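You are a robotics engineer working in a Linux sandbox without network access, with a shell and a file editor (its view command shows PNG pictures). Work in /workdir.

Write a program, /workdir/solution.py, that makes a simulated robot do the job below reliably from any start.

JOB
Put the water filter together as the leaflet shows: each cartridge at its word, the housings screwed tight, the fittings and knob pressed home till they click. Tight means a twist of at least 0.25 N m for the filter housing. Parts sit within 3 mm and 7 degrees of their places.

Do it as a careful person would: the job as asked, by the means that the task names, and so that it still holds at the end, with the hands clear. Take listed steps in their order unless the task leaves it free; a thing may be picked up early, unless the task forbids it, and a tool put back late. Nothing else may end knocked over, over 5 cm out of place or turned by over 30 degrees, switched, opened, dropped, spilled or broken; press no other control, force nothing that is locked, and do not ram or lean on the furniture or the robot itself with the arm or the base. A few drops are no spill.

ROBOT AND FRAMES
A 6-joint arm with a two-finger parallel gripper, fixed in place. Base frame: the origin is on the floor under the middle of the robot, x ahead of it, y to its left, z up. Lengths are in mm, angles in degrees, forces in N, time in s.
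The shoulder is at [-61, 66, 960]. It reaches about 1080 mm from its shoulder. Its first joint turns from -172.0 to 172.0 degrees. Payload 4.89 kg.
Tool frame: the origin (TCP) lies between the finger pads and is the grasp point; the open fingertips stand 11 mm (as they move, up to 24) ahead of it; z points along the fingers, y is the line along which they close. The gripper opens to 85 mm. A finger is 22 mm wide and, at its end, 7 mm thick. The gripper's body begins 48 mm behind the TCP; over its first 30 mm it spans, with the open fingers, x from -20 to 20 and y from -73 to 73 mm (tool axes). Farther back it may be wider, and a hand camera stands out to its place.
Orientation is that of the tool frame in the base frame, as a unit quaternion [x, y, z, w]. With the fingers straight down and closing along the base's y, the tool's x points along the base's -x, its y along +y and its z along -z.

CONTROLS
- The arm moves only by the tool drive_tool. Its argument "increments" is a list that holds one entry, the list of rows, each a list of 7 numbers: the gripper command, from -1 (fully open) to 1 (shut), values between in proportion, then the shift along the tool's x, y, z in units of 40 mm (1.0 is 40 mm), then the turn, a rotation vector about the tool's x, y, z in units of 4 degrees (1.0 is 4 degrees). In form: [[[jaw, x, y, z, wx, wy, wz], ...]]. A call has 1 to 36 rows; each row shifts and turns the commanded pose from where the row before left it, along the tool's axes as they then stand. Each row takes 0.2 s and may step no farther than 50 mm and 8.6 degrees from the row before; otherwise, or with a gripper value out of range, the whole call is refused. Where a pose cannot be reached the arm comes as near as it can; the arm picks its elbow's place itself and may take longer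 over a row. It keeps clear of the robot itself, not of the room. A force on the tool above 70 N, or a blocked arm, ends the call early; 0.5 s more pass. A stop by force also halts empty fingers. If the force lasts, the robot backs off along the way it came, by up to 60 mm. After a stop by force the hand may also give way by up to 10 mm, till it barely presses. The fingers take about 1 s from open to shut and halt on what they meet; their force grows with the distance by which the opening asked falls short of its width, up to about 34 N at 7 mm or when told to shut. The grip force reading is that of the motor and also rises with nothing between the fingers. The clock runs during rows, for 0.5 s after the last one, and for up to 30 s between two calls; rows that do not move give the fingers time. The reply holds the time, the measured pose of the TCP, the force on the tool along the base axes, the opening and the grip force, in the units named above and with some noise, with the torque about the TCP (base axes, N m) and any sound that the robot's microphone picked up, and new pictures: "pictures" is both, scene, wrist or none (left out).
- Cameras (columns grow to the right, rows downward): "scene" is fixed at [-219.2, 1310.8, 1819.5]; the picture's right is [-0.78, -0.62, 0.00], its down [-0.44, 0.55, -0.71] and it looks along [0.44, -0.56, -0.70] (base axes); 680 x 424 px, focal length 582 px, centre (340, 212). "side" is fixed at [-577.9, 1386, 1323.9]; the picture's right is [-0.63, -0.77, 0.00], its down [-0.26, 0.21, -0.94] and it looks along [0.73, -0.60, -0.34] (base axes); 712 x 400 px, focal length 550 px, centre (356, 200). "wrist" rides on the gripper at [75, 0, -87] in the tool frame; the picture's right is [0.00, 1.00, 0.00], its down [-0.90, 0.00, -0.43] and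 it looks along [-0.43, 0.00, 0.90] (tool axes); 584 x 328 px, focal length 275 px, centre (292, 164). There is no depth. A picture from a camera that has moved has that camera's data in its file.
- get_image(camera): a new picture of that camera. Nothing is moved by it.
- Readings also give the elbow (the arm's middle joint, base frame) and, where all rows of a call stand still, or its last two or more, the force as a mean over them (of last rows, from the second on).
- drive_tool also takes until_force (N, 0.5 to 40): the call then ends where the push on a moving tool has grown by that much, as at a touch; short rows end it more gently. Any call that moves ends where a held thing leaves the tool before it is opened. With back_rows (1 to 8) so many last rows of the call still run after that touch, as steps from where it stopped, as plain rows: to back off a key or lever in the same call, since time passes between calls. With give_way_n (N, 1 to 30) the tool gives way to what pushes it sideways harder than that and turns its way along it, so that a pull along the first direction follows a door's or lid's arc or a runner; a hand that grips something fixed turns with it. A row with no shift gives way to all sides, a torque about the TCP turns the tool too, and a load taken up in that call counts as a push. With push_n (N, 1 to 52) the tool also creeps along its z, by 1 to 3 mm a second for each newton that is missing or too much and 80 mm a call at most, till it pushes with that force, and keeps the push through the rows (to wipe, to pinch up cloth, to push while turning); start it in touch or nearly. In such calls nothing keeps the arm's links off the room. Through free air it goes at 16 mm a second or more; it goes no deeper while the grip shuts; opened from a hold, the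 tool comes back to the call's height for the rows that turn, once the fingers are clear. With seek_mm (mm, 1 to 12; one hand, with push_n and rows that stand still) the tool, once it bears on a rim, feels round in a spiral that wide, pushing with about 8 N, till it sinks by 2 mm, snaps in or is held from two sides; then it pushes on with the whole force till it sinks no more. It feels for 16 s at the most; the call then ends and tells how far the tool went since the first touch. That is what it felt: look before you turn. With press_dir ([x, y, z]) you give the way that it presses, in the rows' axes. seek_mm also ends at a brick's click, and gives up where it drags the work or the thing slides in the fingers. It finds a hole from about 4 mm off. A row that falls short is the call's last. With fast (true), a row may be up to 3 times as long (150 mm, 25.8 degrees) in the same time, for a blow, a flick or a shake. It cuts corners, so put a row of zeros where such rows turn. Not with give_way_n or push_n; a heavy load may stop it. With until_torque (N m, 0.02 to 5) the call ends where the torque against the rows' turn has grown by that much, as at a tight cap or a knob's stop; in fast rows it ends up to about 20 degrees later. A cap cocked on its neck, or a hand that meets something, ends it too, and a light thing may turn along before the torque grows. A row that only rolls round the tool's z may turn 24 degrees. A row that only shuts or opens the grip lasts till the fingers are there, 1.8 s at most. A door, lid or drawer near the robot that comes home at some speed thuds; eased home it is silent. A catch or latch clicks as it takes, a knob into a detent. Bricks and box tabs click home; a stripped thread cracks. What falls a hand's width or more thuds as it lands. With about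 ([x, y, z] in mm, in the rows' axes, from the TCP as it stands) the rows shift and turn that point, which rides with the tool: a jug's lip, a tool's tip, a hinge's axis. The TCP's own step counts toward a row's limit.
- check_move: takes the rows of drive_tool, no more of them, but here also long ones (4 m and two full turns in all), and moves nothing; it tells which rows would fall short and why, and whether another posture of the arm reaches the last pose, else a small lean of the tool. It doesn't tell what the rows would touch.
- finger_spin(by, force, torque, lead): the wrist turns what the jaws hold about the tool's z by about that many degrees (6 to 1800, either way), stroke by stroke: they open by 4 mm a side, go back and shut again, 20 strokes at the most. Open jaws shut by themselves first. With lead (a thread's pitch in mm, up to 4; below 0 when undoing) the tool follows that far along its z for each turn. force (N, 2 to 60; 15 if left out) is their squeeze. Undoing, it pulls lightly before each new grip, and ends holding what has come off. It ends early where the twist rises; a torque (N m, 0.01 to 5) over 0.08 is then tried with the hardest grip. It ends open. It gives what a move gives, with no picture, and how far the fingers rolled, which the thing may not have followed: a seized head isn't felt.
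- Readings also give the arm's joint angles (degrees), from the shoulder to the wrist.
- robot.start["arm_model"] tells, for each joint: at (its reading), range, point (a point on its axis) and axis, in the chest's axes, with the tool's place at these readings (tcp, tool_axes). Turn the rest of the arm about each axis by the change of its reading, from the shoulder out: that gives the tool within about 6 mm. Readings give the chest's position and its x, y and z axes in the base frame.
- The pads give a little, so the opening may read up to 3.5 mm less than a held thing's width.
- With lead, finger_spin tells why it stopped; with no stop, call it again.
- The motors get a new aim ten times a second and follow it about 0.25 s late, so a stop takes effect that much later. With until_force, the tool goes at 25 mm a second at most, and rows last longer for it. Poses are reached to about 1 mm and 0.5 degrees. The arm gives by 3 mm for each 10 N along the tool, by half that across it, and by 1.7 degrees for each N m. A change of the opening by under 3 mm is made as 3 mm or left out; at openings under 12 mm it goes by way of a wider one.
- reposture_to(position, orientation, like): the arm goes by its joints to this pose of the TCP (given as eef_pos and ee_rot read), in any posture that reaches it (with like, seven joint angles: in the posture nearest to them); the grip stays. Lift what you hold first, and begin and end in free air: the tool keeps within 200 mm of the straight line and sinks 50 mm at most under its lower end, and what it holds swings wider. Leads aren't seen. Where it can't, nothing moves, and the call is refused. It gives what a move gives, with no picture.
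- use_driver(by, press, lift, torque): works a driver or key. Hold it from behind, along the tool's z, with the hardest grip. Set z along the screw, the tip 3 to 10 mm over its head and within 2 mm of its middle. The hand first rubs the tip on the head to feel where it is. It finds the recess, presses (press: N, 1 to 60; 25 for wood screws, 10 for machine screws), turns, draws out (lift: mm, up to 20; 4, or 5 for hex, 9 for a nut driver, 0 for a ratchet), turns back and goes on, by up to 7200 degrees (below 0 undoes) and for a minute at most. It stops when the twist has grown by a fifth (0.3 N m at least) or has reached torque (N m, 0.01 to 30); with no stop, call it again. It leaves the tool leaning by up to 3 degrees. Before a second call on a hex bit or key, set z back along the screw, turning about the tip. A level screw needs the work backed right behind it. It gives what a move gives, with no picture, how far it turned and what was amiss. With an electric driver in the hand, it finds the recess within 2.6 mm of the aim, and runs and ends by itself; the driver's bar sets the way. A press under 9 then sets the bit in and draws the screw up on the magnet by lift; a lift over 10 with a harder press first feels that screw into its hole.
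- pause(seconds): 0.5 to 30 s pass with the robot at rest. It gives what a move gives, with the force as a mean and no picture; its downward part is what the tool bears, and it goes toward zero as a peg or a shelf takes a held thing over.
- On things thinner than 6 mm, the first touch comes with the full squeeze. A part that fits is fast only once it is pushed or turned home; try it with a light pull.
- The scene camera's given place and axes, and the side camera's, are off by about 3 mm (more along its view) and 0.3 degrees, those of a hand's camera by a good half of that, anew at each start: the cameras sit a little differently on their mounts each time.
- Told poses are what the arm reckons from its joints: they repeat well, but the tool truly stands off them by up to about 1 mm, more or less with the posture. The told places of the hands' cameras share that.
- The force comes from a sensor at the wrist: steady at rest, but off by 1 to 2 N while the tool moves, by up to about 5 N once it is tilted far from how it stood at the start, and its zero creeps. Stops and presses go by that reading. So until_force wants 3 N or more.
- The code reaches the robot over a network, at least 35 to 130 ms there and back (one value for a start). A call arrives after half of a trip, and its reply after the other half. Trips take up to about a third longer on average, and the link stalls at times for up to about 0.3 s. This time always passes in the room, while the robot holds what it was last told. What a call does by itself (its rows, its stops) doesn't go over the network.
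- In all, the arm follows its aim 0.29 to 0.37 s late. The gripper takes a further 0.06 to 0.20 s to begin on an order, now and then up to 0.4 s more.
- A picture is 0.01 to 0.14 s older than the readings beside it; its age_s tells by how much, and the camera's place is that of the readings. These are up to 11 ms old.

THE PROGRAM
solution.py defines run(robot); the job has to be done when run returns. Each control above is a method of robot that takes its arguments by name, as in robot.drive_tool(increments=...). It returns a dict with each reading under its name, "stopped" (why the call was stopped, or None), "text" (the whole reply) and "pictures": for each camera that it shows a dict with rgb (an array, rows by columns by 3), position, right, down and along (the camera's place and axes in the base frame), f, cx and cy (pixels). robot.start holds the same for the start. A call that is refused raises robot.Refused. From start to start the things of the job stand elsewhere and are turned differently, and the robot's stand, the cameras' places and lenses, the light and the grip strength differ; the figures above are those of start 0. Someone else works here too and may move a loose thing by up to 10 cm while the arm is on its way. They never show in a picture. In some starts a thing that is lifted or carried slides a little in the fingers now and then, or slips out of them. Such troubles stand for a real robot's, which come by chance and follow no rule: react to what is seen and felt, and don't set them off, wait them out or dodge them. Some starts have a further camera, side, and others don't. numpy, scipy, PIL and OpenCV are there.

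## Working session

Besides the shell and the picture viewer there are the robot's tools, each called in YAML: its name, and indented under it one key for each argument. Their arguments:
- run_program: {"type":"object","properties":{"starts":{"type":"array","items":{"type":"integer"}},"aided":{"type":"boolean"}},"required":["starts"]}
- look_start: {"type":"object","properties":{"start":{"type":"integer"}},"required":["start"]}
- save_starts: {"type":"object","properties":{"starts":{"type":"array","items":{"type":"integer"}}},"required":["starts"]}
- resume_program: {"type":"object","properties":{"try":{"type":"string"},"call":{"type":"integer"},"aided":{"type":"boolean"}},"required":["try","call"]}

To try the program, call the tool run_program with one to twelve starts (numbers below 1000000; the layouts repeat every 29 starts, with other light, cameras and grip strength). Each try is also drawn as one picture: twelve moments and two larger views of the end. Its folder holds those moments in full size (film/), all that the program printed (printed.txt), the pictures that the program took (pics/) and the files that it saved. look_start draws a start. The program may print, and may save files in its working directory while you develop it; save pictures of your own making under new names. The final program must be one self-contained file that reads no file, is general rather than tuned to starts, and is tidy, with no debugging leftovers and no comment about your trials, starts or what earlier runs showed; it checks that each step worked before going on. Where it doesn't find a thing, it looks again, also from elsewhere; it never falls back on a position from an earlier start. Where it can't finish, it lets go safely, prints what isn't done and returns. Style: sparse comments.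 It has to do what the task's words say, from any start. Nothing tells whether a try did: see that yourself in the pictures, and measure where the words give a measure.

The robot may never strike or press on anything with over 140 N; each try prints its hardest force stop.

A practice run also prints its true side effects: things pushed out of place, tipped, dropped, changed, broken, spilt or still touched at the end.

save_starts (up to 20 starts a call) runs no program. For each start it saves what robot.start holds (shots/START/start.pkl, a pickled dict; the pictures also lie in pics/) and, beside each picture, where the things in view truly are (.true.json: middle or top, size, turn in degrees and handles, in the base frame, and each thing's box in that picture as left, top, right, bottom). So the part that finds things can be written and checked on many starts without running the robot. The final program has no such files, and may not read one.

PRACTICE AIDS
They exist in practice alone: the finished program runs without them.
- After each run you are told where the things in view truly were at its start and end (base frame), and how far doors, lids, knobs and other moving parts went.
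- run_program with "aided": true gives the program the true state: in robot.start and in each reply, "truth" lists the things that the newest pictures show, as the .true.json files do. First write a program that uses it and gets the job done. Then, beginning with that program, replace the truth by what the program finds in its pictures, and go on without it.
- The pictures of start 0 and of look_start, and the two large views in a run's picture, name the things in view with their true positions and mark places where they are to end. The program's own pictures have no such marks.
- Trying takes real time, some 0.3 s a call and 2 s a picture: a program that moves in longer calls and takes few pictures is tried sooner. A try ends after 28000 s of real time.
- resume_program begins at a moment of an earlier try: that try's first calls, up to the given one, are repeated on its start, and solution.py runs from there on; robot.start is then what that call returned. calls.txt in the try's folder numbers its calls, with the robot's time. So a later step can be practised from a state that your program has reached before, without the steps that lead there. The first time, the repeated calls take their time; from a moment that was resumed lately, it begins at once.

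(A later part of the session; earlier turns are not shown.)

```bash
cd /workdir; cat src/b_hand.py src/e_parts.py src/h_plan.py
```

```text
# ---------------------------------------------------------------- the hand

def tip_reach(width):
    """How far the fingertips stand ahead of the TCP."""
    return np.sqrt(57.5 ** 2 - (width / 2 - 5.5) ** 2) - 33


def bar(a, b, half_x, half_thick):
    a, b = np.array([0., *a]), np.array([0., *b])
    z = unit(b - a)
    return box((-half_x, -half_thick, 0), (half_x, half_thick, np.linalg.norm(b - a)), 'hand',
               frame(np.column_stack([X, np.cross(z, X), z]), a), edges=False)


@functools.cache
def finger_pieces(width):
    y, z = width / 2, tip_reach(width)
    pieces = []
    for s in (-1, 1):
        pieces += box((-11, s * y, z - 37.5), (11, s * (y + 7.5), z), 'hand')
        pieces += box((-8, s * y, z - 37.5), (8, s * (y + 12), z - 6), 'hand', edges=False)
        pieces += bar((s * (y + 7), z - 36), (s * (y + 7), z - 50), 15, 7)
        pieces += bar((s * (y + 7), z - 44), (s * (y + 25), z - 50), 14, 7)
        pieces += bar((s * (y + 25), z - 44), (s * (57 + width / 9), -62 - width / 4.5), 15, 7)
        pieces += bar((s * (y + 7), z - 44), (s * 13, -75), 19.5, 7)
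    return pieces


BODY = Solid(box((-20, -36, -100), (20, 36, -48), 'hand') + post(-200, -88, 39, 'hand')
             + post(-290, -200, 45, 'hand') + box((-55, -19, -120), (-20, 19, -80), 'hand')
             + box((-15, -20, -28), (15, 20, 2), 'hand', frame(turn(Y, -25.5), (75, 0, -87)))
             + box((38, -8, -125), (75, 8, -100), 'hand'), pitch=50)


@functools.cache
def fingers(width):
    return Solid(finger_pieces(width))


@functools.cache
def hand_points(width):
    """Points on the pads, on the knuckles and on the body."""
    pieces = finger_pieces(width)
    return (Solid(pieces[:2] + pieces[6:8], 50).skin(5.5), Solid(pieces[2:6] + pieces[8:], 50).skin(14),
            BODY.skin(19))


TILTS = (0, 15, 30, 38, 45, 52, 60, 70, 80, 90, 105, 120, 135, 150)
BOTH_WAYS = TILTS + tuple(-tilt for tilt in TILTS[1:])
STEEP = (0, 15, -15, 30, -30, 45, -45)


def fan(centre, close, along, width, depths=(), dips=(), tilts=TILTS, cost=0):
    """Grips on a line of contact that runs along a direction, tilted from it about the closing axis.

    The pads take the centre of that line at one of depths behind their ends, or reach over it
    with a corner by one of dips.
    """
    grips = []
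    for tilt, side in itertools.product(tilts, (1, -1)):
        y, z = side * close, turn(close, tilt) @ along
        R = np.column_stack([np.cross(y, z), y, z])
        u, _, w = along @ R
        spots = [(0, depth, depth) for depth in depths]
        for dip in dips if abs(u) > .4 else ():
            x = max(0, 11 - dip / (2 * abs(w) + 1e-9))
            spots.append((-np.sign(u * w) * x, (dip - abs(w) * (11 - x)) / abs(u), dip))
        grips += [(frame(R, centre - R @ (x, 0, tip_reach(width) - depth)), width, cost + 14 / bite)
                  for x, depth, bite in spots]
    return grips


def nips(centre, close, width):
    """Grips from all round that take a point with the very end or a corner of the pads."""
    grips = []
    for tilt, y in itertools.product(range(0, 360, 15), (close, -close)):
        z = turn(close, tilt) @ across(close)[0]
        R = np.column_stack([np.cross(y, z), y, z])
        grips += [(frame(R, centre - R @ (x, 0, tip_reach(width) - depth)), width, 24 / depth + abs(x) / 4)
                  for x in (-8, 0, 8) for depth in (2.5, 4, 6)]
    return grips


def takes(solid, G, width):
    """Whether the open hand can come to grip G on a solid, and close, without meeting other parts of it."""
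    low, high = solid.skin(4).min(0) - 4, solid.skin(4).max(0) + 4
    for opening, backs, margin in ((width + 4, [0], 0), (width + 18, [0, 12, 28, 50], .8)):
        for points, least in zip(hand_points(round(opening)), (margin, 2, 4)):
            points = apply(G @ frame(pos=-np.outer(backs, Z)), points).reshape(-1, 3)
            points = points[np.all((points > low) & (points < high), 1)]
            if len(points) and solid.distance(points).min() < least:
                return False
    return True


class Grips:
    """Tool poses in a thing's frame, the widths they close to and their costs. Each holds at any of the turns."""

    def __init__(self, grips, turns):
        self.turns = turns
        self.poses, self.widths, self.costs = (np.array(column) for column in zip(*grips))


# ---------------------------------------------------------------- the kit
# The base's frame has its origin on the bench, x from IN to OUT and y from the ports to the necks.
# A part's frame has its origin at the end that goes in, and lines up with the base's when it is home.

TABLE, DECK, BLOCK_TOP, RACK_TOP = 740, 28, 20, 12
NECKS, NECK_Y, PORT_Y = (-86, 0, 86), 32, -42
PORTS = {-130: 'blue', -100: 'red', -68: 'green', -40: 'green', 0: 'black', 40: 'green', 68: 'green', 130: 'metal'}
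UPRIGHT = np.eye(4)
NEEDLE = 225


class Kind:
    """A sort of thing.

    rests: how it stands or lies, the likeliest first. repeat: the turn about z after which its shape
    is the same (0: any). marked: its face tells how it is turned all the same. fans: its usual grips.
    spares: further closing axes, each with its width and the points on which it may close.
    """

    def __init__(self, name, pieces, rests, repeat=0, pitch=2.5, fans=(), spares=(), marked=False):
        self.name, self.solid, self.rests, self.repeat = name, Solid(pieces, pitch), rests, repeat
        self.fans, self.spares, self.marked = fans, spares, marked
        self.points = self.solid.skin(4 if fans else 20)
        self.middle = (self.points.min(0) + self.points.max(0)) / 2
        self.radius = np.linalg.norm(self.points - self.middle, axis=1).max()
        self.turns = spin(np.arange(0, 360, 360 if marked else repeat or 15))

    def grips(self):
        grips = [grip for fan in self.fans for grip in fan if takes(self.solid, *grip[:2])]
        return Grips([(S @ G, *rest) for S in spin(np.arange(0, 360, 15 if self.marked else 360)) for G, *rest in grips],
                     self.turns)


def lying(height, roll=0, pitch=0):
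    return shift(0, 0, height) @ frame(turn(Y, 90 + pitch) @ turn(Z, roll))


def upturned(height):
    return frame(turn(Y, 180), (0, 0, height))


def base_pieces():
    pieces = box((-145.8, -68.5, 0), (145.8, 68.5, 27.7), 'white') + post(27.7, 40.6, 3.9, 'grey', at=(98, PORT_Y))
    for x in NECKS:
        at = (x, NECK_Y)
        pieces += post(27.7, 44.3, 23.6, 'grey', at=at) + post(44.3, 44.35, 20.1, 'hole', at=at)
        pieces += post(44.3, 51.5, 6.7, 'grey', at=at)
    for x, tone in PORTS.items():
        pieces += post(27.7, 39.4, 7.8 if tone == 'green' else 8.8, tone, at=(x, PORT_Y))
    return pieces


def cartridge(name, tone):
    pieces = post(0, 6, 18.8, 'grey') + post(6, 50.3, 18.3, tone) + post(50.3, 64.9, 18.4, 'white')
    pieces += post(64.9, 77, 18.3, tone) + post(77, 85.5, 18.8, 'grey')
    pieces += post(85.5, 85.55, 16.9, tone, bore=10) + post(85.5, 85.55, 6.8, 'hole')
    return Kind(name, pieces, [UPRIGHT, lying(18.8)],
                fans=[fan(z * Z, Y, -Z, 37, (12,), cost=(70 - z) / 14) for z in (70, 56, 42)],
                spares=[(Y, 37, [z * Z for z in (9, 31, 54, 76)])])


def link_pieces():
    pieces = pipe([(-14, 0, 18.4)] + bend(-5.1, 28.2, 8.9, 180, 90) + bend(5.1, 28.2, 8.9, 90, 0) + [(14, 0, 18.4)],
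                  5.7, 'green')
    for x in (-14, 14):
        pieces += post(0, 11.5, 4.15, 'white', at=(x, 0)) + post(11.5, 20.4, 6.66, 'green', at=(x, 0))
    return pieces


def spout():
    path = np.array([(0, -y, z) for y, z in ((0, 32), (0, 100), (1.8, 109), (7.3, 116.7), (15, 121.1), (26, 122.2),
                                             (38.9, 119), (44.4, 108), (44.1, 93))])
    pieces = post(0, 12, 5, 'white') + post(12, 15.5, 11.7, 'metal') + post(15.5, 32.1, 7.7, 'metal')
    fans = [fan(25 * Z, Y, -Z, 15.6, dips=(5, 7), tilts=BOTH_WAYS),
            fan(path[4:6].mean(0), X, -Z, 8.8, (9,), tilts=STEEP, cost=1)]
    fans += [fan(z * Z, Y, -Z, 8.8, dips=(3.3, 5.5), tilts=BOTH_WAYS, cost=z / 60) for z in (44, 60, 76, 90)]
    for a, b in (path[4:6], path[7:9]):
        fans.append(fan((a + b) / 2, np.cross(X, unit(b - a)), unit(b - a), 8.8, dips=(2.6,), tilts=BOTH_WAYS, cost=2))
    return Kind('spout', pieces + pipe(path, 4.2, 'metal'), [lying(12.3, -1.2, 4.1), lying(12.3, 181.2, 4.1)], 360,
                fans=fans)


BASE = Kind('base', base_pieces(), [UPRIGHT], 360)
BLOCK = Kind('block', box((-65, -98, 0), (65, 98, BLOCK_TOP), 'wood'), [UPRIGHT], 180)
RACK = Kind('rack', box((-125, -20.5, 0), (125, -13.5, 11.8), 'wood') + box((-125, 13.5, 0), (125, 20.5, 11.8), 'wood')
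            + box((-125, -13.5, 0), (-108, 13.5, 4), 'wood') + box((108, -13.5, 0), (125, 13.5, 4), 'wood'),
            [UPRIGHT], 180)
LEAFLET = Kind('leaflet', box((-210, 0, -1), (210, 297, 0), 'paper', shift(0, 0, 1) @ frame(turn(X, 62)))
               + box((-190, 18, 0), (190, 140, 30), 'paper', edges=False), [UPRIGHT], 360)
SEAL = Kind('seal', post(0, 5, 28.46, 'red', bore=24.2), [UPRIGHT, shift(0, 0, RACK_TOP)],
            fans=[fan((26.3, 0, 4.3), X, -Z, 6.5, (2.5,), tilts=(0,))])
CARTRIDGES = [cartridge('silt cartridge', 'white'), cartridge('carbon cartridge', 'black'),
              cartridge('mineral cartridge', 'orange')]
HOUSING = Kind('housing', post(0, 17.4, 27.8, 'blue', bore=23) + post(17.4, 81.6, 27, 'glass')
               + post(81.6, 97.5, 27.8, 'blue'), [UPRIGHT, lying(27.8)],
               fans=[fan(z * Z, Y, -Z, 56.3, (13,), cost=abs(78 - z) / 14) for z in (84, 72, 58)]
               + [fan(z * Z, Y, -Z, 56.3, (4.5,), tilts=TILTS[5:], cost=4) for z in (68, 44)],
               spares=[(Y, 56.3, [z * Z for z in (10, 36, 62, 88)])])
LINK = Kind('link', link_pieces(), [UPRIGHT, lying(6.9, 90, 1.5)], 180, 1.8,
            [fan(20 * Z, X, -Z, 41.9, (6,), (5,), BOTH_WAYS), fan(37 * Z, Y, -Z, 11.4, (8,), tilts=STEEP, cost=1)],
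            [(X, 41.9, [16 * Z, 22 * Z]), (Z, 43, [(x, 0, 21.5) for x in (-8, 8)])])
ELBOW = Kind('elbow', post(0, 11.5, 5.1, 'white') + post(11.5, 36.2, 8, 'blue')
             + rod((0, 0, 28.2), (-22.2, 0, 28.2), 6.7, 'blue') + rod((-22.2, 0, 28.2), (-25, 0, 28.2), 5.5, 'white'),
             [lying(8, 90), lying(8, -90)], 360, 1.8,
             [fan((-8.5, 0, 28.2), X, -Z, 33, (6,), (6,), BOTH_WAYS), fan(28 * Z, Y, -Z, 16, (8,), tilts=STEEP)],
             [(Z, 36.2, [18.1 * Z]), (Z, 13.4, [(-17, 0, 28.2)]), (X, 16, [15 * Z]), (X, 33, [(-8.5, 0, 28.2)])])
STOPPER = Kind('stopper', post(0, 11.5, 5, 'white') + post(11.5, 26.5, 7.6, 'red'), [lying(7.8), upturned(26.5)], 0, 1.5,
               [fan(21 * Z, Y, -Z, 15.8, (6,), (5.8,)), fan(23.5 * Z, Y, -Z, 15.8, dips=(5.6, 3.5), cost=.5)],
               [(Y, 15.8, [15 * Z, 21 * Z]), (Z, 27.5, [13.5 * Z])])
GAUGE = Kind('gauge', post(0, 12, 5, 'white') + post(12, 21.2, 7, 'metal') + post(21.2, 34.55, 16.74, 'black')
             + post(34.55, 34.65, 14.9, 'white'), [UPRIGHT, shift(0, 0, 8), lying(16.7), upturned(34.65)],
             fans=[fan(28 * Z, Y, -Z, 33.3, (7, 4), (6,), (0, 15, 30, 45, 60, 90, 135))],
             spares=[(Y, 33.3, [26 * Z]), (Z, 34.6, [17.3 * Z])], marked=True)
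KNOB = Kind('knob', post(0, 17, 12.95, 'black'), [UPRIGHT, lying(13)], pitch=2,
            fans=[fan(10 * Z, Y, -Z, 25.9, (6.5, 3.5), (6,), (0, 15, 30, 45, 60, 90, 135))],
            spares=[(Y, 25.9, [8.5 * Z]), (Z, 17, [8.5 * Z])])
SPOUT = spout()


class Site:
    """A part's place on the base.

    mouth: how far over its home the part first meets the base. drop: from how high it may be let go.
    """

    def __init__(self, kind, x, y, z=DECK, mouth=12, drop=3):
        self.kind, self.home, self.mouth, self.drop = kind, shift(x, y, z), mouth, drop
        self.presses, self.clicked = 0, False


def leaflet_steps():
    return [[Site(SEAL, x, NECK_Y, mouth=17, drop=16.2) for x in NECKS],
            [Site(kind, x, NECK_Y, mouth=26, drop=1) for kind, x in zip(CARTRIDGES, NECKS)],
            [Site(HOUSING, x, NECK_Y, 40, mouth=74, drop=0) for x in sorted(NECKS, key=abs)],
            [Site(LINK, x, PORT_Y) for x in (-54, 54)],
            [Site(STOPPER, -100, PORT_Y), Site(ELBOW, -130, PORT_Y)],
            [Site(GAUGE, 0, PORT_Y)], [Site(KNOB, 98, PORT_Y, 30, mouth=11)], [Site(SPOUT, 130, PORT_Y)]]


# ---------------------------------------------------------------- planning grips

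PICK = ((TIGHT, 7, 9), (SNUG, 12, 3), (ROOMY, 18, 0))
PLACE = ((TIGHT, 6, 6), (SNUG, 6, 2), (ROOMY, 6, 0))
FLOOR, STOPOVER, ROLLS = 1.2, 4, 3


def strain(poses):
    """A cost for tool poses that are tilted or near the end of the arm's range."""
    posture = Posture(poses)
    _, _, yaw, roll = np.abs(posture.angles.T)
    return ((angle(poses[:, :3, 2], -Z) / 45) ** 2 + (roll / 150) ** 4 + (yaw / 55) ** 4
            + np.maximum(posture.span - 765, 0) / 10)


class Holds:
    """For each grip on a thing at pose T: the best tool pose, how far the jaws open there, and the cost.

    tiers: margins, spare opening and the cost of having no more room than that, the tightest first.
    """

    def __init__(self, space, grips, T, tiers):
        poses = T @ grips.turns[:, None] @ grips.poses
        tilt, slope = angle(poses[..., :3, 2], -Z), np.abs(90 - angle(poses[..., :3, 1], Z))
        live = (tilt < 78) & (slope < 39)
        live[live] = space.headroom(poses[live], BODY.skin(60), 0) > 5
        for back in (0, 66):
            live[live] = space.reaches(backed(poses[live], back))
        retreats = [backed(poses, back) for back in (0, 18, 40)]
        cost, gape = np.full(live.shape, np.inf), np.zeros(live.shape)
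        for width in np.unique(grips.widths):
            ok = live & (grips.widths == width)
            for margins, spare, dislike in tiers:
                ok = space.fits(poses, ok, width, margins, FLOOR)
                for retreat in retreats:
                    ok = space.fits(retreat, ok, width + spare, margins, FLOOR)
                cost[ok], gape[ok] = dislike, width + spare
        ok = np.isfinite(cost)
        cost[ok] += strain(poses[ok]) + slope[ok] / 6 + space.disfavour(poses[ok])
        best = cost.argmin(0), np.arange(cost.shape[1])
        self.poses, self.gapes, self.costs = poses[best], gape[best], cost[best]


class Stop:
    """A pose at which a part can be put down or taken up; with a site, in that site."""

    def __init__(self, planner, T, site=None):
        self.space, self.kind, self.grips = planner.space, planner.kind, planner.grips
        self.T, self.seated = T, site is not None
        self.drop, self.hover = (site.drop, site.mouth + 14) if site else (planner.drop, 15 + planner.drop)

    def picks(self):
        return Holds(self.space, self.grips, self.T, PICK)

    def places(self):
        return Holds(self.space, self.grips, moved(self.T, self.drop * Z), PLACE)


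class Move:
    """Taking a part at one stop, with the tool at hold in the part's frame, and bringing it to target."""

    def __init__(self, start, end, index):
        pick, place = start.picks.poses[index], moved(end.places.poses[index], -end.drop * Z)
        self.hold, self.gape, self.width = inv(start.T) @ pick, start.picks.gapes[index], start.grips.widths[index]
        self.target, self.seated = place @ inv(self.hold), end.seated
        self.firm = start.grips.costs[index] < 9
        load = apply(inv(self.hold), start.kind.solid.skin(7))
        self.passable = start.space.way(pick, moved(place, end.hover * Z), self.width, load) is not None


def standoff(kind, hold, width):
    """How far back from a grip the fingertips are clear of the thing."""
    return np.clip(tip_reach(width) - apply(inv(hold), kind.points)[:, 2].min() + 12, 30, 65)


class Planner:
    """Finds moves for a part in a space that doesn't hold that part.

    kit: the things that mark out the bench. drop: from how high over the bench the part may be let go.
    """

    def __init__(self, space, part, kit, grips=None, drop=0):
        self.space, self.part, self.kit, self.kind, self.drop = space, part, kit, part.kind, drop
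        self.grips = grips or part.kind.grips
        self.start = Stop(self, part.T)

    def grippable(self):
        return np.isfinite(self.start.picks.costs).any()

    def cheapest(self, goal, stops=()):
        """The cost and the first move of the cheapest chain of moves to the goal, by way of any of the stops."""
        starts, ends = [self.start, *stops], [goal, *stops]
        for _ in range(8):
            legs = (np.array([stop.picks.costs for stop in starts])[:, None] + self.grips.costs
                    + np.array([stop.places.costs for stop in ends]))
            costs, onward = legs.min(-1), np.r_[0, np.full(len(stops), np.inf)]
            for _ in range(2):
                onward[1:] = (costs[1:] + onward).min(1) + STOPOVER
            here, chain = 0, []
            while np.isfinite((costs[0] + onward).min()) and all(move.passable for move in chain):
                there = (costs[here] + onward).argmin()
                index = legs[here, there].argmin()
                chain.append(Move(starts[here], ends[there], index))
                if not chain[-1].passable:
                    ends[there].places.costs[index] = np.inf
                elif there == 0:
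                    chain[0].cost, chain[0].legs = (costs[0] + onward).min(), len(chain)  #dbg
                    return (costs[0] + onward).min(), chain[0]
                here = there
            if not chain:
                break
        return np.inf, None

    def bench_stops(self):
        """For one free spot after another, the poses in which the part could be laid down there."""
        rests = [rest for rest in self.kind.rests[:3] if rest[2, 2] > -.9 and apply(rest, self.kind.points)[:, 2].min() < 2]
        for x, y in free_spots(self.space, self.kind, self.kit):
            poses = [self.space.bench @ shift(x, y, 0) @ spin(degrees) @ shift(-apply(rest, self.kind.middle) * [1, 1, 0]) @ rest
                     for rest in rests for degrees in range(0, 360 if abs(rest[2, 2]) < .9 or self.kind.repeat else 1, 45)]
            stops = [Stop(self, T) for T in poses if self.space.headroom(T, self.kind.points, 12) > -2]
            yield [stop for stop in stops if np.isfinite(stop.places.costs).any()]

    def aside(self):
        """A move to free bench."""
        for stops in self.bench_stops() if self.grippable() else ():
            stops.sort(key=lambda stop: (self.start.picks.costs + self.grips.costs + stop.places.costs).min())
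            for stop in stops[:2]:
                if move := self.cheapest(stop)[1]:
                    return move
        return None

    def home(self, site, base):
        """The first move on the part's way to a site. A keyed part may stop in the site turned another way."""
        if not self.grippable():
            return None
        goal = Stop(self, base @ site.home, site)
        head = self.kind.points[self.kind.points[:, 2] > 17]
        turned = [Stop(self, T, site) for T in goal.T @ spin(np.arange(45, 360, 45))
                  if self.kind.repeat == 360 and self.space.headroom(T, head, 4) > 2]
        stops, move, enough = [], None, 12 + self.start.picks.costs.min()
        for more in itertools.chain([[], turned], self.bench_stops()):
            stops += more
            cost, move = self.cheapest(goal, stops)
            if cost < enough:
                break
            enough += 4
        return move

    def rescue(self):
        """A move to free bench, if need be with one of the spare grips."""
        if move := self.aside():
            return move
        kind, options = self.kind, []
        turns = spin(np.arange(0, 360, kind.repeat or (5 if kind.radius > 40 else 15)))
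        for close, width, centres in kind.spares:
            for centre in centres:
                grips = nips(np.array(centre), close, width)
                costs = Holds(self.space, Grips(grips, turns), self.part.T, PICK).costs
                options += [(cost + grip[2], grip) for cost, grip in zip(costs, grips) if np.isfinite(cost)]
        options.sort(key=lambda option: option[0])
        grips = [grip for _, grip in options[:30] + options[30::len(options) // 120 + 1] if takes(kind.solid, *grip[:2])]
        moves = (Planner(self.space, self.part, self.kit, Grips(grips, turns), drop).aside() for drop in (0, 7) if grips)
        return next(filter(None, moves), None)

    def roll(self):
        """For a round part on its side: a pose of the shut fingertips on it, and how far one stroke rolls it."""
        T, kind = self.part.T, self.kind
        if kind.repeat or abs(T[2, 2]) > .3:
            return None
        radius = kind.points[:, 0].max()
        places = apply(T, np.outer((1, .6, 1.4, .25, 1.75), kind.middle)) + .93 * radius * Z
        tips = [G for tilt in (0, 20, 35, 40, 45, 50, 60) for G in spin(np.arange(0, 360, 15)) @ fingertip(tilt)]
        options = []
        for way in np.outer((.4, -.4), radius * unit(np.cross(T[:3, 2], Z))):
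            poses = np.array([moved(G, place - way) for place in places for G in tips])
            costs = strain(poses) + self.space.disfavour(poses) + np.repeat((0, 1, 1, 3, 3), len(tips))
            for step in range(ROLLS + 2):
                costs[~self.space.free(moved(poses, step * way), 0, SNUG, FLOOR)] = np.inf
            costs[~self.space.reaches(backed(poses, 60))] = np.inf
            end = moved(T, ROLLS * way)
            if np.isfinite(costs.min()) and self.space.headroom(moved(T, 1.5 * way), kind.points, 0) > -2:
                later = min(Holds(self.space, kind.grips, end, PICK).costs.min(), 40) + np.linalg.norm(end[:3, 3] - HUB) / 20
                options.append((costs.min() + later, poses[costs.argmin()], way))
        return min(options, key=lambda option: option[0])[1:] if options else None


def fingertip(tilt):
    """The tool pose that sets the shut fingertips on the origin; tilted, with their lower edge."""
    return frame(turn(Y, tilt) @ DOWN) @ shift(11 * np.sign(tilt), 0, -tip_reach(0))


def free_spots(space, kind, things):
    """Places among the things with room for a kind, those that the arm reaches best first."""
    x, y = cell_places(8)
    room = ndimage.distance_transform_edt(space.heights[4::8, 4::8] < 1) * 8 * CELL
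    places = apply(space.bench, np.stack([x, y, 0 * x], -1))
    score = np.minimum(room, kind.radius + 50) - np.abs(np.linalg.norm((places - HUB)[..., :2], axis=-1) - 600) / 8
    score[(within(things, space.bench, x, y) < kind.radius * .6) | (room < kind.radius * .5 + 14)] = -np.inf
    for _ in range(7):
        best = np.unravel_index(score.argmax(), score.shape)
        if np.isfinite(score[best]):
            yield x[best], y[best]
            score[np.hypot(x - x[best], y - y[best]) < 60] = -np.inf
```

```bash
cd /workdir; cat src/i_bench.py; cat src/g_space.py
```

```text
# ---------------------------------------------------------------- keeping track of the bench

class Changed(Exception):
    """Things are not as they were taken to be, so the step has to be planned anew."""


class Stuck(Exception):
    """The job can't go on."""


KIT = [(HOUSING, 3), *((kind, 1) for kind in CARTRIDGES[::-1]), (SEAL, 3), (LINK, 2), (ELBOW, 1), (STOPPER, 1),
       (GAUGE, 1), (KNOB, 1), (SPOUT, 1)]
TOUR = ((420, 150), (420, -70), (240, -80), (240, 170), (60, 170), (60, -80), (-110, -70), (-110, 150), (-290, 130),
        (-290, -60))
AREA = np.array([(-420, -290), (480, 370)])


def weights(axes, shifts, turns):
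    """A fit's 6 x 6 prior weight from weights along and about three axes."""
    return linalg.block_diag(axes @ np.diag(shifts) @ axes.T, axes @ np.diag(turns) @ axes.T)


class Bench:
    """Knows where things are, and moves the hand about to look at them."""

    def __init__(self, robot):
        self.arm, self.error = Arm(robot), np.eye(4)
        self.base, self.loose, self.fitted, self.failures = None, [], [], []
        self.frame, self.strange, self.cover, self.disturbed = None, None, 0, False

    def things(self, *without):
        fitted = [Thing(site.kind, self.base.T @ site.home) for site in self.fitted]
        return [thing for thing in [self.base, *self.loose, *fitted] if thing not in without]

    def space(self, *without):
        heights = stamped(np.maximum(self.strange, self.cover), self.frame, self.things(*without))
        return Space(self.frame, heights, self.failures)

    def view(self):
        view = self.arm.view()
        view.correct(self.error)
        note('view', len(PICS), np.round(view.tool[:3, 3]), self.arm.reply['t'])  #dbg
        PICS.append(0)  #dbg
        return view

    def path(self, space, T, width, load=None):
        return space.way(self.arm.aim, T, width, load)

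    def travel(self, space, T, width):
        """Bring the empty hand to pose T with that opening, and take a view. None if there is no way."""
        arm = self.arm
        path = self.path(space, T, min(width, arm.opening))
        if path is None:
            return None
        jaws = [width] if abs(width - arm.jaws) > 1 else []
        if not arm.follow(jaws + path if width < arm.opening else path + jaws, look=True):
            note('travel cut', arm.reply['text'], T, arm.pose)  #dbg
            self.failures.append(T)
            arm.line(moved(arm.aim, 30 * Z), 15)
            return None
        return self.view()

    def look_at(self, target, distance, space=None, facing=None, tilt=0):
        """A view of a point, if possible with the camera's side of the hand facing that way."""
        space, width = space or self.space(), max(self.arm.opening, 50)
        for reach in (distance, distance + 50, distance + 120):
            poses, tilts = lookouts(self.arm.mount, target, reach)
            cost = effort(self.arm.aim, poses) + .35 * np.abs(tilts - tilt)
            if facing is not None:
                cost += .15 * angle(poses[:, :3, 0] * [1, 1, 0], facing)
            order = np.argsort(cost)[:300]
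            for index in order[space.free(poses[order], width, WIDE)][:3]:
                view = self.travel(space, poses[index], width)
                if view:
                    return view
        return None

    def look_round(self, target, distance):
        """Views of a point from two sides."""
        space = self.space()
        first = self.look_at(target, distance, space, tilt=15)
        aside = self.arm.aim[:3, 1] * [1, 1, 0] * distance / 3
        second = self.look_at(target + aside, distance, space) or self.look_at(target - aside, distance, space)
        return [view for view in (first, second) if view]

    def tour(self, stops, space):
        views = [self.look_at(apply(self.frame, (x, y, 0)), 370, space, -self.frame[:3, 1]) for x, y in stops]
        return [view for view in views if view]

    def first_sight(self):
        """The base's pose from the first pictures, or from views to either side."""
        arm = self.arm
        pictures = arm.robot.start['pictures']
        T = find_base([self.view()]) if 'wrist' in pictures else None
        if T is None:
            T = find_base([View(picture) for name, picture in pictures.items() if name != 'wrist'])
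        slew = Posture(arm.aim).angles[0]
        if slew < -100:
            arm.line(nudge(arm.aim, np.radians([0, 0, 0, 0, 0, -100 - slew]), HUB))
        start = moved(arm.aim, max(TABLE + 350 - arm.aim[2, 3], 0) * Z)
        for degrees in (90, 180, -90, 0):
            if T is None:
                arm.line(start @ spin(degrees), look=True)
                T = find_base([self.view()])
        if T is None:
            raise Stuck('the filter base was not found')
        return T

    def survey(self):
        """Look over the whole bench, calibrate the hand camera on the base, and find the kit."""
        T = self.frame = self.first_sight()
        self.base, self.strange = Thing(BASE, T), first_heights(T)
        self.cover = first_cover(T, self.arm.aim)
        space = self.space()
        views = self.tour(TOUR, space)
        T = fit(BASE.solid, T, views, (10, 10, 8, 6, 4), prior=level(T))
        close = [self.look_at(apply(T, 30 * Z), 280, space, side * T[:3, 0], 20) for side in (-1, 1)]
        views += [view for view in close if view]
        T = fit(BASE.solid, T, views, (8, 8, 6, 6, 5, 4, 4, 3, 3, 2, 2, 1.5, 1.5), prior=level(T), camera=True)
        self.error, self.frame, self.base = views[0].error, T, Thing(BASE, T)
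        self.loose = find_leaflet(views, T)
        chart = Chart(views[:], T, *AREA)
        for kind, count in [(BLOCK, 1), (RACK, 1), *KIT]:
            self.loose += chart.find(kind, kind.rests[:2], self.things(), count)
        note('survey', [(t.kind.name[:4], round(float(t.share), 2)) for t in self.loose])  #dbg
        views += [View(picture) for name, picture in self.arm.robot.start['pictures'].items() if name == 'scene']
        self.strange = strange_heights(views, T, self.things(), False)
        self.take_stock(chart)
        self.strange = strange_heights(views, T, self.things(), all(self.count(kind) == count for kind, count in KIT))

    def review(self):
        """Look over the bench again, for a part that falls may knock others about."""
        note('REVIEW')  #dbg
        self.cover, self.disturbed = 60, False
        views = self.tour(TOUR, self.space())
        self.refind_base(views)
        for thing in self.loose:
            near, others = best_views(views, thing, 4), screens(self.things(), thing)
            if near and thing.kind.fans and not thing.site:
                thing.share = support(settle(thing, near, others, 2), near, others)
        note('shares', [(t.kind.name[:4], round(float(t.share), 2)) for t in self.loose if t.share < .48])  #dbg
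        self.take_stock(Chart(views, self.frame, *AREA))

    def take_stock(self, chart):
        """Look closely at the parts that showed poorly, and search for those that are missing."""
        self.cover = 60
        for thing in [thing for thing in self.loose if thing.kind.fans and thing.share < .48]:
            self.loose.remove(thing)
            self.admit(thing)
        for kind, count in KIT:
            if self.count(kind) < count:
                self.search(chart, kind, count - self.count(kind))
        self.cover = 0

    def count(self, kind):
        return sum(thing.kind is kind for thing in self.things())

    def admit(self, thing):
        """Look closely at what may be a thing, and take it up if it is one."""
        self.loose.append(thing)
        views = self.look_round(thing.place, 190 + thing.kind.radius)
        self.loose.remove(thing)
        if not views:
            return None
        others = screens(self.things(), thing)
        thing.slack = 3

        def refined(start):
            return settle(settle(start, views, others), views, others, 2)

        def shown(fitted):
            return support(fitted, views, others) + .08 * fitted.rests

        fits = [refined(thing)]
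        if shown(fits[0]) < .55:
            fits.append(max(map(refined, tipped(thing)), key=shown))
        fits += [settle(rest, views, others, 2) for start in (thing, *fits) if (rest := at_rest(start, self.frame))]
        thing = max(fits, key=lambda fitted: shown(fitted) + .04 * (fitted is fits[0]))
        thing.slack, share = min(thing.slack, .2), support(thing, views, others)
        resting = thing.rests  #dbg
        note('admit', thing.kind.name, round(share, 2), bool(resting), self.local(thing.T))  #dbg
        if share < (.38 if thing.rests else .43) or any(thing.meets(other) for other in self.things()):
            return None
        self.loose.append(thing)
        return thing

    def search(self, chart, kind, count=1, mirages=()):
        """Find things of a kind in a chart, however they lie, but not where mirages of them are."""
        found, mirages = [], list(mirages)
        for rests, slack in ((kind.rests, .01), (odd_rests(kind), 3)):
            for thing in chart.find(kind, rests, self.things() + mirages, count + 1, enough=.27, slack=slack):
                if len(found) < count:
                    found += filter(None, [self.admit(thing)])
            if len(found) == count:
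                break
        return found

    def seek(self, kind, near=None, mirages=()):
        """Find a thing that has gone astray: near a point, else anywhere on the bench."""
        note('seek', kind.name, near)  #dbg
        self.cover = 100 if kind.radius > 40 else 45
        try:
            found = []
            if near is not None:
                centre = apply(inv(self.frame), near) * [1, 1, 0]
                views = self.look_round(apply(self.frame, centre), 340)
                low, high = np.clip([centre[:2] - 190, centre[:2] + 190], *AREA)
                found = self.search(Chart(views, self.frame, low, high), kind, 1, mirages) if views else []
            for offset in ((0, 0), (-45, 40)):
                if not found:
                    views = self.tour(np.add(TOUR, offset), self.space())
                    found = self.search(Chart(views, self.frame, *AREA), kind, 1, mirages)
            return found[0] if found else None
        finally:
            self.cover = 0

    def lose(self, thing, near):
        self.loose.remove(thing)
        found = self.seek(thing.kind, near, [thing] if thing.doubts > 2 else [])
        if found:
            found.doubts = thing.doubts + (np.linalg.norm(found.place - thing.place) < 6)
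            found.rolls, found.laid = thing.rolls, thing.laid and np.linalg.norm(found.place - thing.place) < 15
        raise Changed

    def confirm(self, thing, views):
        """Refit a thing to close views of it, and make sure that its neighbours are still in place."""
        others = screens(self.things(thing), thing)
        seen = settle(thing, views, others)
        share = support(seen, views[-1:], others)
        note('confirm', thing.kind.name, round(share, 2), np.round(seen.place - thing.place, 1), round(float(apart(seen.T, thing.T)), 1))  #dbg
        if share < .27 and thing.doubts < 2:
            self.lose(thing, thing.place)
        if share >= .27:
            thing.T = seen.T
        for other in self.loose:
            gap = np.linalg.norm(other.place - thing.place) - other.kind.radius
            if other is not thing and other.kind.fans and not other.doubts and gap < 130:
                share, length = match(other.kind.solid, other.T, views[-1], screens(self.things(), other, 150), 3)
                if length > 45 and share < .13:
                    note('neighbour', other.kind.name, round(share, 2), length)  #dbg
                    self.lose(other, other.place)

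    def sight_base(self, view, spot, others=()):
        """The base's pose as this view has it around a spot on it."""
        T = self.base.T
        others = [*others, *screens(self.things(), self.base, 0)]
        prior = T, apply(T, spot), weights(np.eye(3), (8, 8, 8), (3e6, 3e6, 2e5))
        seen = fit(BASE.solid, T, [view], (3.5, 3, 2.5, 2, 1.5, 1.5), others, prior)
        share, length = match(BASE.solid, seen, view, others, 1.5)
        note('base', round(share, 2), length, np.round(apply(inv(T) @ seen, spot) - spot, 1), round(float(heading((inv(T) @ seen)[:3, 0])), 2))  #dbg
        if length < 60 or length < 125 and .16 < share < .3:
            return T
        if share < .3:
            return None
        self.base.T = frame(turn(Z, heading(seen[:3, 0])), (*seen[:2, 3], TABLE))
        return seen

    def refind_base(self, views):
        T = find_base(views)
        T = fit(BASE.solid, self.base.T if T is None else T, views, (10, 8, 6, 4, 3, 2, 1.5), screens(self.things(), self.base, 0),
                level(self.base.T if T is None else T))
        self.base.T = T

    def local(self, T):  #dbg
        T = inv(self.base.T) @ T  #dbg
        return np.round(T[:3, 3], 1), 'tilt', round(float(angle(T[:3, 2], Z)), 1), 'yaw', round(float(heading(T[:3, 0] if abs(T[2, 2]) > .7 else T[:3, 2])), 1)  #dbg


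# ---------------------------------------------------------------- free space

CELL, CORNER, CELLS = 1.25, np.array([-660., -460]), (880, 1280)


def cell_places(coarse=1):
    rows, columns = np.mgrid[:CELLS[0]:coarse, :CELLS[1]:coarse] + (coarse - 1) / 2
    return CORNER[0] + CELL * columns, CORNER[1] + CELL * rows


@functools.lru_cache(100)
def relief(solid, pose):
    T = np.reshape(pose, (4, 4))
    corners = (apply(T, solid.skin(40))[:, :2] - CORNER) / CELL
    (x0, y0), (x1, y1) = np.clip([corners.min(0) - 8, corners.max(0) + 9], 0, CELLS[::-1]).astype(int)
    rows, columns = np.mgrid[y0:y1, x0:x1].reshape(2, -1)
    eye = T[:3, 3] + 1e5 * Z
    rays = unit(np.column_stack([CORNER[0] + CELL * columns, CORNER[1] + CELL * rows, 0 * rows]) - eye)
    return rows, columns, eye[2] + solid.cast(apply(inv(T), eye), rays @ T[:3, :3])[0] * rays[:, 2]


def stamped(heights, bench, things):
    """A map of heights over the bench, raised by some things."""
    heights = heights.copy()
    for thing in things:
        rows, columns, tops = relief(thing.kind.solid, tuple((inv(bench) @ thing.T).flat))
        heights[rows, columns] = np.maximum(heights[rows, columns], tops)
    return heights


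class Space:
    """What stands on the bench, as a map of heights, and which poses and paths keep clear of it."""

    def __init__(self, bench, heights, failures=()):
        self.bench, self.to_bench, self.heights, self.failures = bench, inv(bench), heights, failures
        self.grown = {}
        coarse = cv2.dilate(heights, np.ones((9, 9), np.uint8))[4::8, 4::8]
        reach = np.hypot(*np.mgrid[-8:9, -8:9]) * 8 * CELL
        self.for_links = ndimage.grey_dilation(coarse, footprint=reach < LINK_GIRTH,
                                               structure=np.sqrt(np.maximum(LINK_GIRTH ** 2 - reach ** 2, 0)))

    def headroom(self, T, points, margin):
        """How high the lowest of the points, carried to poses T, is over what lies within margin of it."""
        if margin not in self.grown:
            self.grown[margin] = cv2.dilate(self.heights, disc(margin / CELL))
        return self.over(self.grown[margin], CELL, apply(self.to_bench @ T, points))

    @staticmethod
    def over(heights, cell, points):
        column = np.clip((points[..., 0] - CORNER[0]) / cell + .5, 0, heights.shape[1] - 1).astype(int)
        row = np.clip((points[..., 1] - CORNER[1]) / cell + .5, 0, heights.shape[0] - 1).astype(int)
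        return (points[..., 2] - heights[row, column]).min(-1)

    def reaches(self, T):
        """Which tool poses the arm can take with its links clear of everything."""
        posture = Posture(T.reshape(-1, 4, 4))
        return posture.possible() & (self.over(self.for_links, 8 * CELL, apply(self.to_bench, posture.links)) > 0)

    def fits(self, T, ok, width, margins, floor=None, load=None):
        """Which of the tool poses marked ok keep pads, knuckles and body that far from everything.

        floor: how near the pads may come to what is under them. load: points of a held thing.
        """
        tests = list(zip(hand_points(round(width)), margins, (margins[0] if floor is None else floor, *margins[1:])))
        if load is not None:
            tests.append((load, margins[0], margins[0]))
        ok = ok.copy()
        for points, margin, height in tests:
            if ok.any():
                ok[ok] = self.headroom(T[ok], points, margin) > height
        return ok

    def free(self, T, width, margins, floor=None, load=None):
        return self.fits(T.reshape(-1, 4, 4), self.reaches(T), width, margins, floor, load)

    def disfavour(self, poses):
        """A cost for tool poses like those that have not worked before."""
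        return sum(8 * (np.linalg.norm(poses[:, :3, 3] - T[:3, 3], axis=1) < 25) * (apart(poses, T) < 20)
                   for T in self.failures)

    def raised(self, T, width, load=None):
        """The pose T, lifted till hand and load are clear."""
        poses = moved(T, np.outer(np.arange(0, 260, 5), Z))
        return poses[self.free(poses, width, SNUG, load=load).argmax()]

    def route(self, start, end, width, load=None):
        """Poses that lead from start to end, or None."""
        A, B = self.raised(start, width, load), self.raised(end, width, load)

        def passable(P, Q, back=0):
            poses = between(P, Q, 14, 4, back)
            far = np.minimum(*(np.linalg.norm(poses[:, :3, 3] - E[:3, 3], axis=1) + 3 * apart(poses, E)
                               for E in (A, B))) > 50
            return (self.free(poses[far], width, WIDE, load=load).all()
                    and self.free(poses[~far], width, TIGHT, load=load).all())

        def inward(T):
            return unit(unit((HUB - T[:3, 3]) * [1, 1, 0]) - self.bench[:3, 1])

        def leg(P, Q, step):
            return [] if np.allclose(P, Q) else [*between(P, Q, step)]

        low = min(A[2, 3], B[2, 3])
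        for height, pull in sorted(itertools.product((0, 20, 45, 75, 110, 150, 200, 260), (0, 50, 130)),
                                   key=lambda option: option[0] + 1.5 * option[1]):
            P, Q = (moved(T, max(0, low + height - T[2, 3]) * Z + pull * inward(T)) for T in (A, B))
            if not self.free(np.array([P, Q]), width, TIGHT, load=load).all():
                continue
            for back in (0, HAND) if angle(A[:3, 2], B[:3, 2]) > 20 else (0,):
                if passable(P, Q, back) and (not pull or passable(A, P) and passable(Q, B)):
                    rise, sink = leg(start, A, 12) + leg(A, P, 35), leg(Q, B, 35) + leg(B, end, 12)
                    return rise + rise[-1:] + [*between(P, Q, back=back)] + [Q][:len(sink)] + sink
        return None

    def way(self, start, end, width, load=None):
        """A route, if need be by a place high over the bench where the hand hangs straight and rolls round."""
        if (path := self.route(start, end, width, load)) is not None:
            return path
        for place in apply(self.bench, [(0, -60, 300), (200, 0, 300), (-150, -60, 300)]):
            slew = Posture(frame(DOWN, place)).angles[0]
            stages = [start, *(frame(orientation(np.array([slew, 0, 0, Posture(T).angles[3]])), place) for T in (start, end)), end]
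            path = []
            for A, B in zip(stages, stages[1:]):
                if (leg := self.route(A, B, width, load)) is None:
                    break
                path += leg
            else:
                return path
        return None


TIGHT, SNUG, ROOMY, WIDE = (1, 2.5, 5), (2.5, 5, 10), (5, 9, 15), (15, 15, 15)


def first_heights(bench):
    """What is taken to be in the way before the bench has been seen: the robot's stand alone."""
    x, y = cell_places()
    hub = apply(inv(bench), HUB)
    return np.where(np.hypot(x - hub[0], y - hub[1]) < 110, 330, 0).astype(np.float32)


def first_cover(bench, tool):
    """Heights that cover the unseen bench: higher towards the leaflet, but not where the hand already is."""
    x, y = cell_places()
    here = apply(inv(bench), tool[:3, 3])
    return np.minimum(np.clip((y - 110) * 2.5, 175, 420),
                      here[2] - 35 + 2 * np.maximum(np.hypot(x - here[0], y - here[1]) - 110, 0)).astype(np.float32)


def lookouts(mount, target, distance, tilts=(0, 15, 30, 45)):
    """Tool poses from which the hand camera has target in the clear part of its picture."""
    ways = np.array([turn(Z, a) @ turn(Y, t) @ -Z for t in tilts for a in range(0, 360, 30 if t else 360)])
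    level_ways = turn(Z, np.arange(0, 360, 15)) @ X
    along, right = (x.reshape(-1, 3) for x in np.broadcast_arrays(ways[:, None], level_ways))
    down = unit(np.cross(along, right))
    R = np.stack([np.cross(down, along), down, along], -1) @ turn(X, -7)
    return frame(R, target - distance * along) @ inv(mount), angle(along, -Z)


def effort(A, B):
    """About how many rows it takes from pose A to poses B."""
    turned = np.linalg.norm((Posture(B).angles - Posture(A).angles) @ [[1, 0, 0], [0, 1, 0], [0, 0, 1], [1, 0, 0]], axis=-1)
    return np.maximum(np.linalg.norm(B[..., :3, 3] - A[..., :3, 3], axis=-1) / ROW_SHIFT, turned / ROW_TURN)


def within(things, bench, x, y):
    """How far places on the bench lie inside the smallest convex patch that holds the things."""
    points = np.vstack([apply(inv(bench) @ thing.T, thing.kind.points) for thing in things])
    sides = ConvexHull(points[(points[:, 2] < 60) & (points[:, 2] > -2), :2]).equations
    return -(np.multiply.outer(x, sides[:, 0]) + np.multiply.outer(y, sides[:, 1]) + sides[:, 2]).max(-1)


def strange_heights(views, bench, known, complete):
    """Heights that cover whatever stands about besides the known things.

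    complete: the whole kit is known, so that nothing else lies among its parts.
    """
    coarse = 4
    x, y = cell_places(coarse)
    chart = Chart(views, bench, (x[0, 0], y[0, 0]), (x[0, -1] + 1.5 * coarse * CELL, y[-1, 0] + 1.5 * coarse * CELL),
                  coarse * CELL)
    taken = cv2.dilate(stamped(np.zeros(CELLS, np.float32), bench, known), disc(22 / CELL))[2::coarse, 2::coarse] > 0
    if complete:
        taken |= within(known, bench, x, y) > -10
    filled = chart.filled(0)
    front = np.median(np.where(filled, 0, y).min(0)[np.abs(x[0]) < 350])
    strange = cv2.morphologyEx((filled & ~taken & (y > front + 20)).astype(np.uint8), cv2.MORPH_OPEN, disc(2)) > 0
    strange = filled & (cv2.dilate(strange.astype(np.uint8), disc(1)) > 0)
    heights = np.zeros(x.shape, np.float32)
    for z in range(10, 180, 10):
        heights[strange] = z
        strange &= chart.filled(z)
    heights[strange] = np.maximum(175, 2 * (y[strange] - 160))
    heights = np.maximum(heights, 2 * (y - 380))
    return np.maximum(first_heights(bench), np.kron(heights, np.ones((coarse, coarse)))).astype(np.float32)
```

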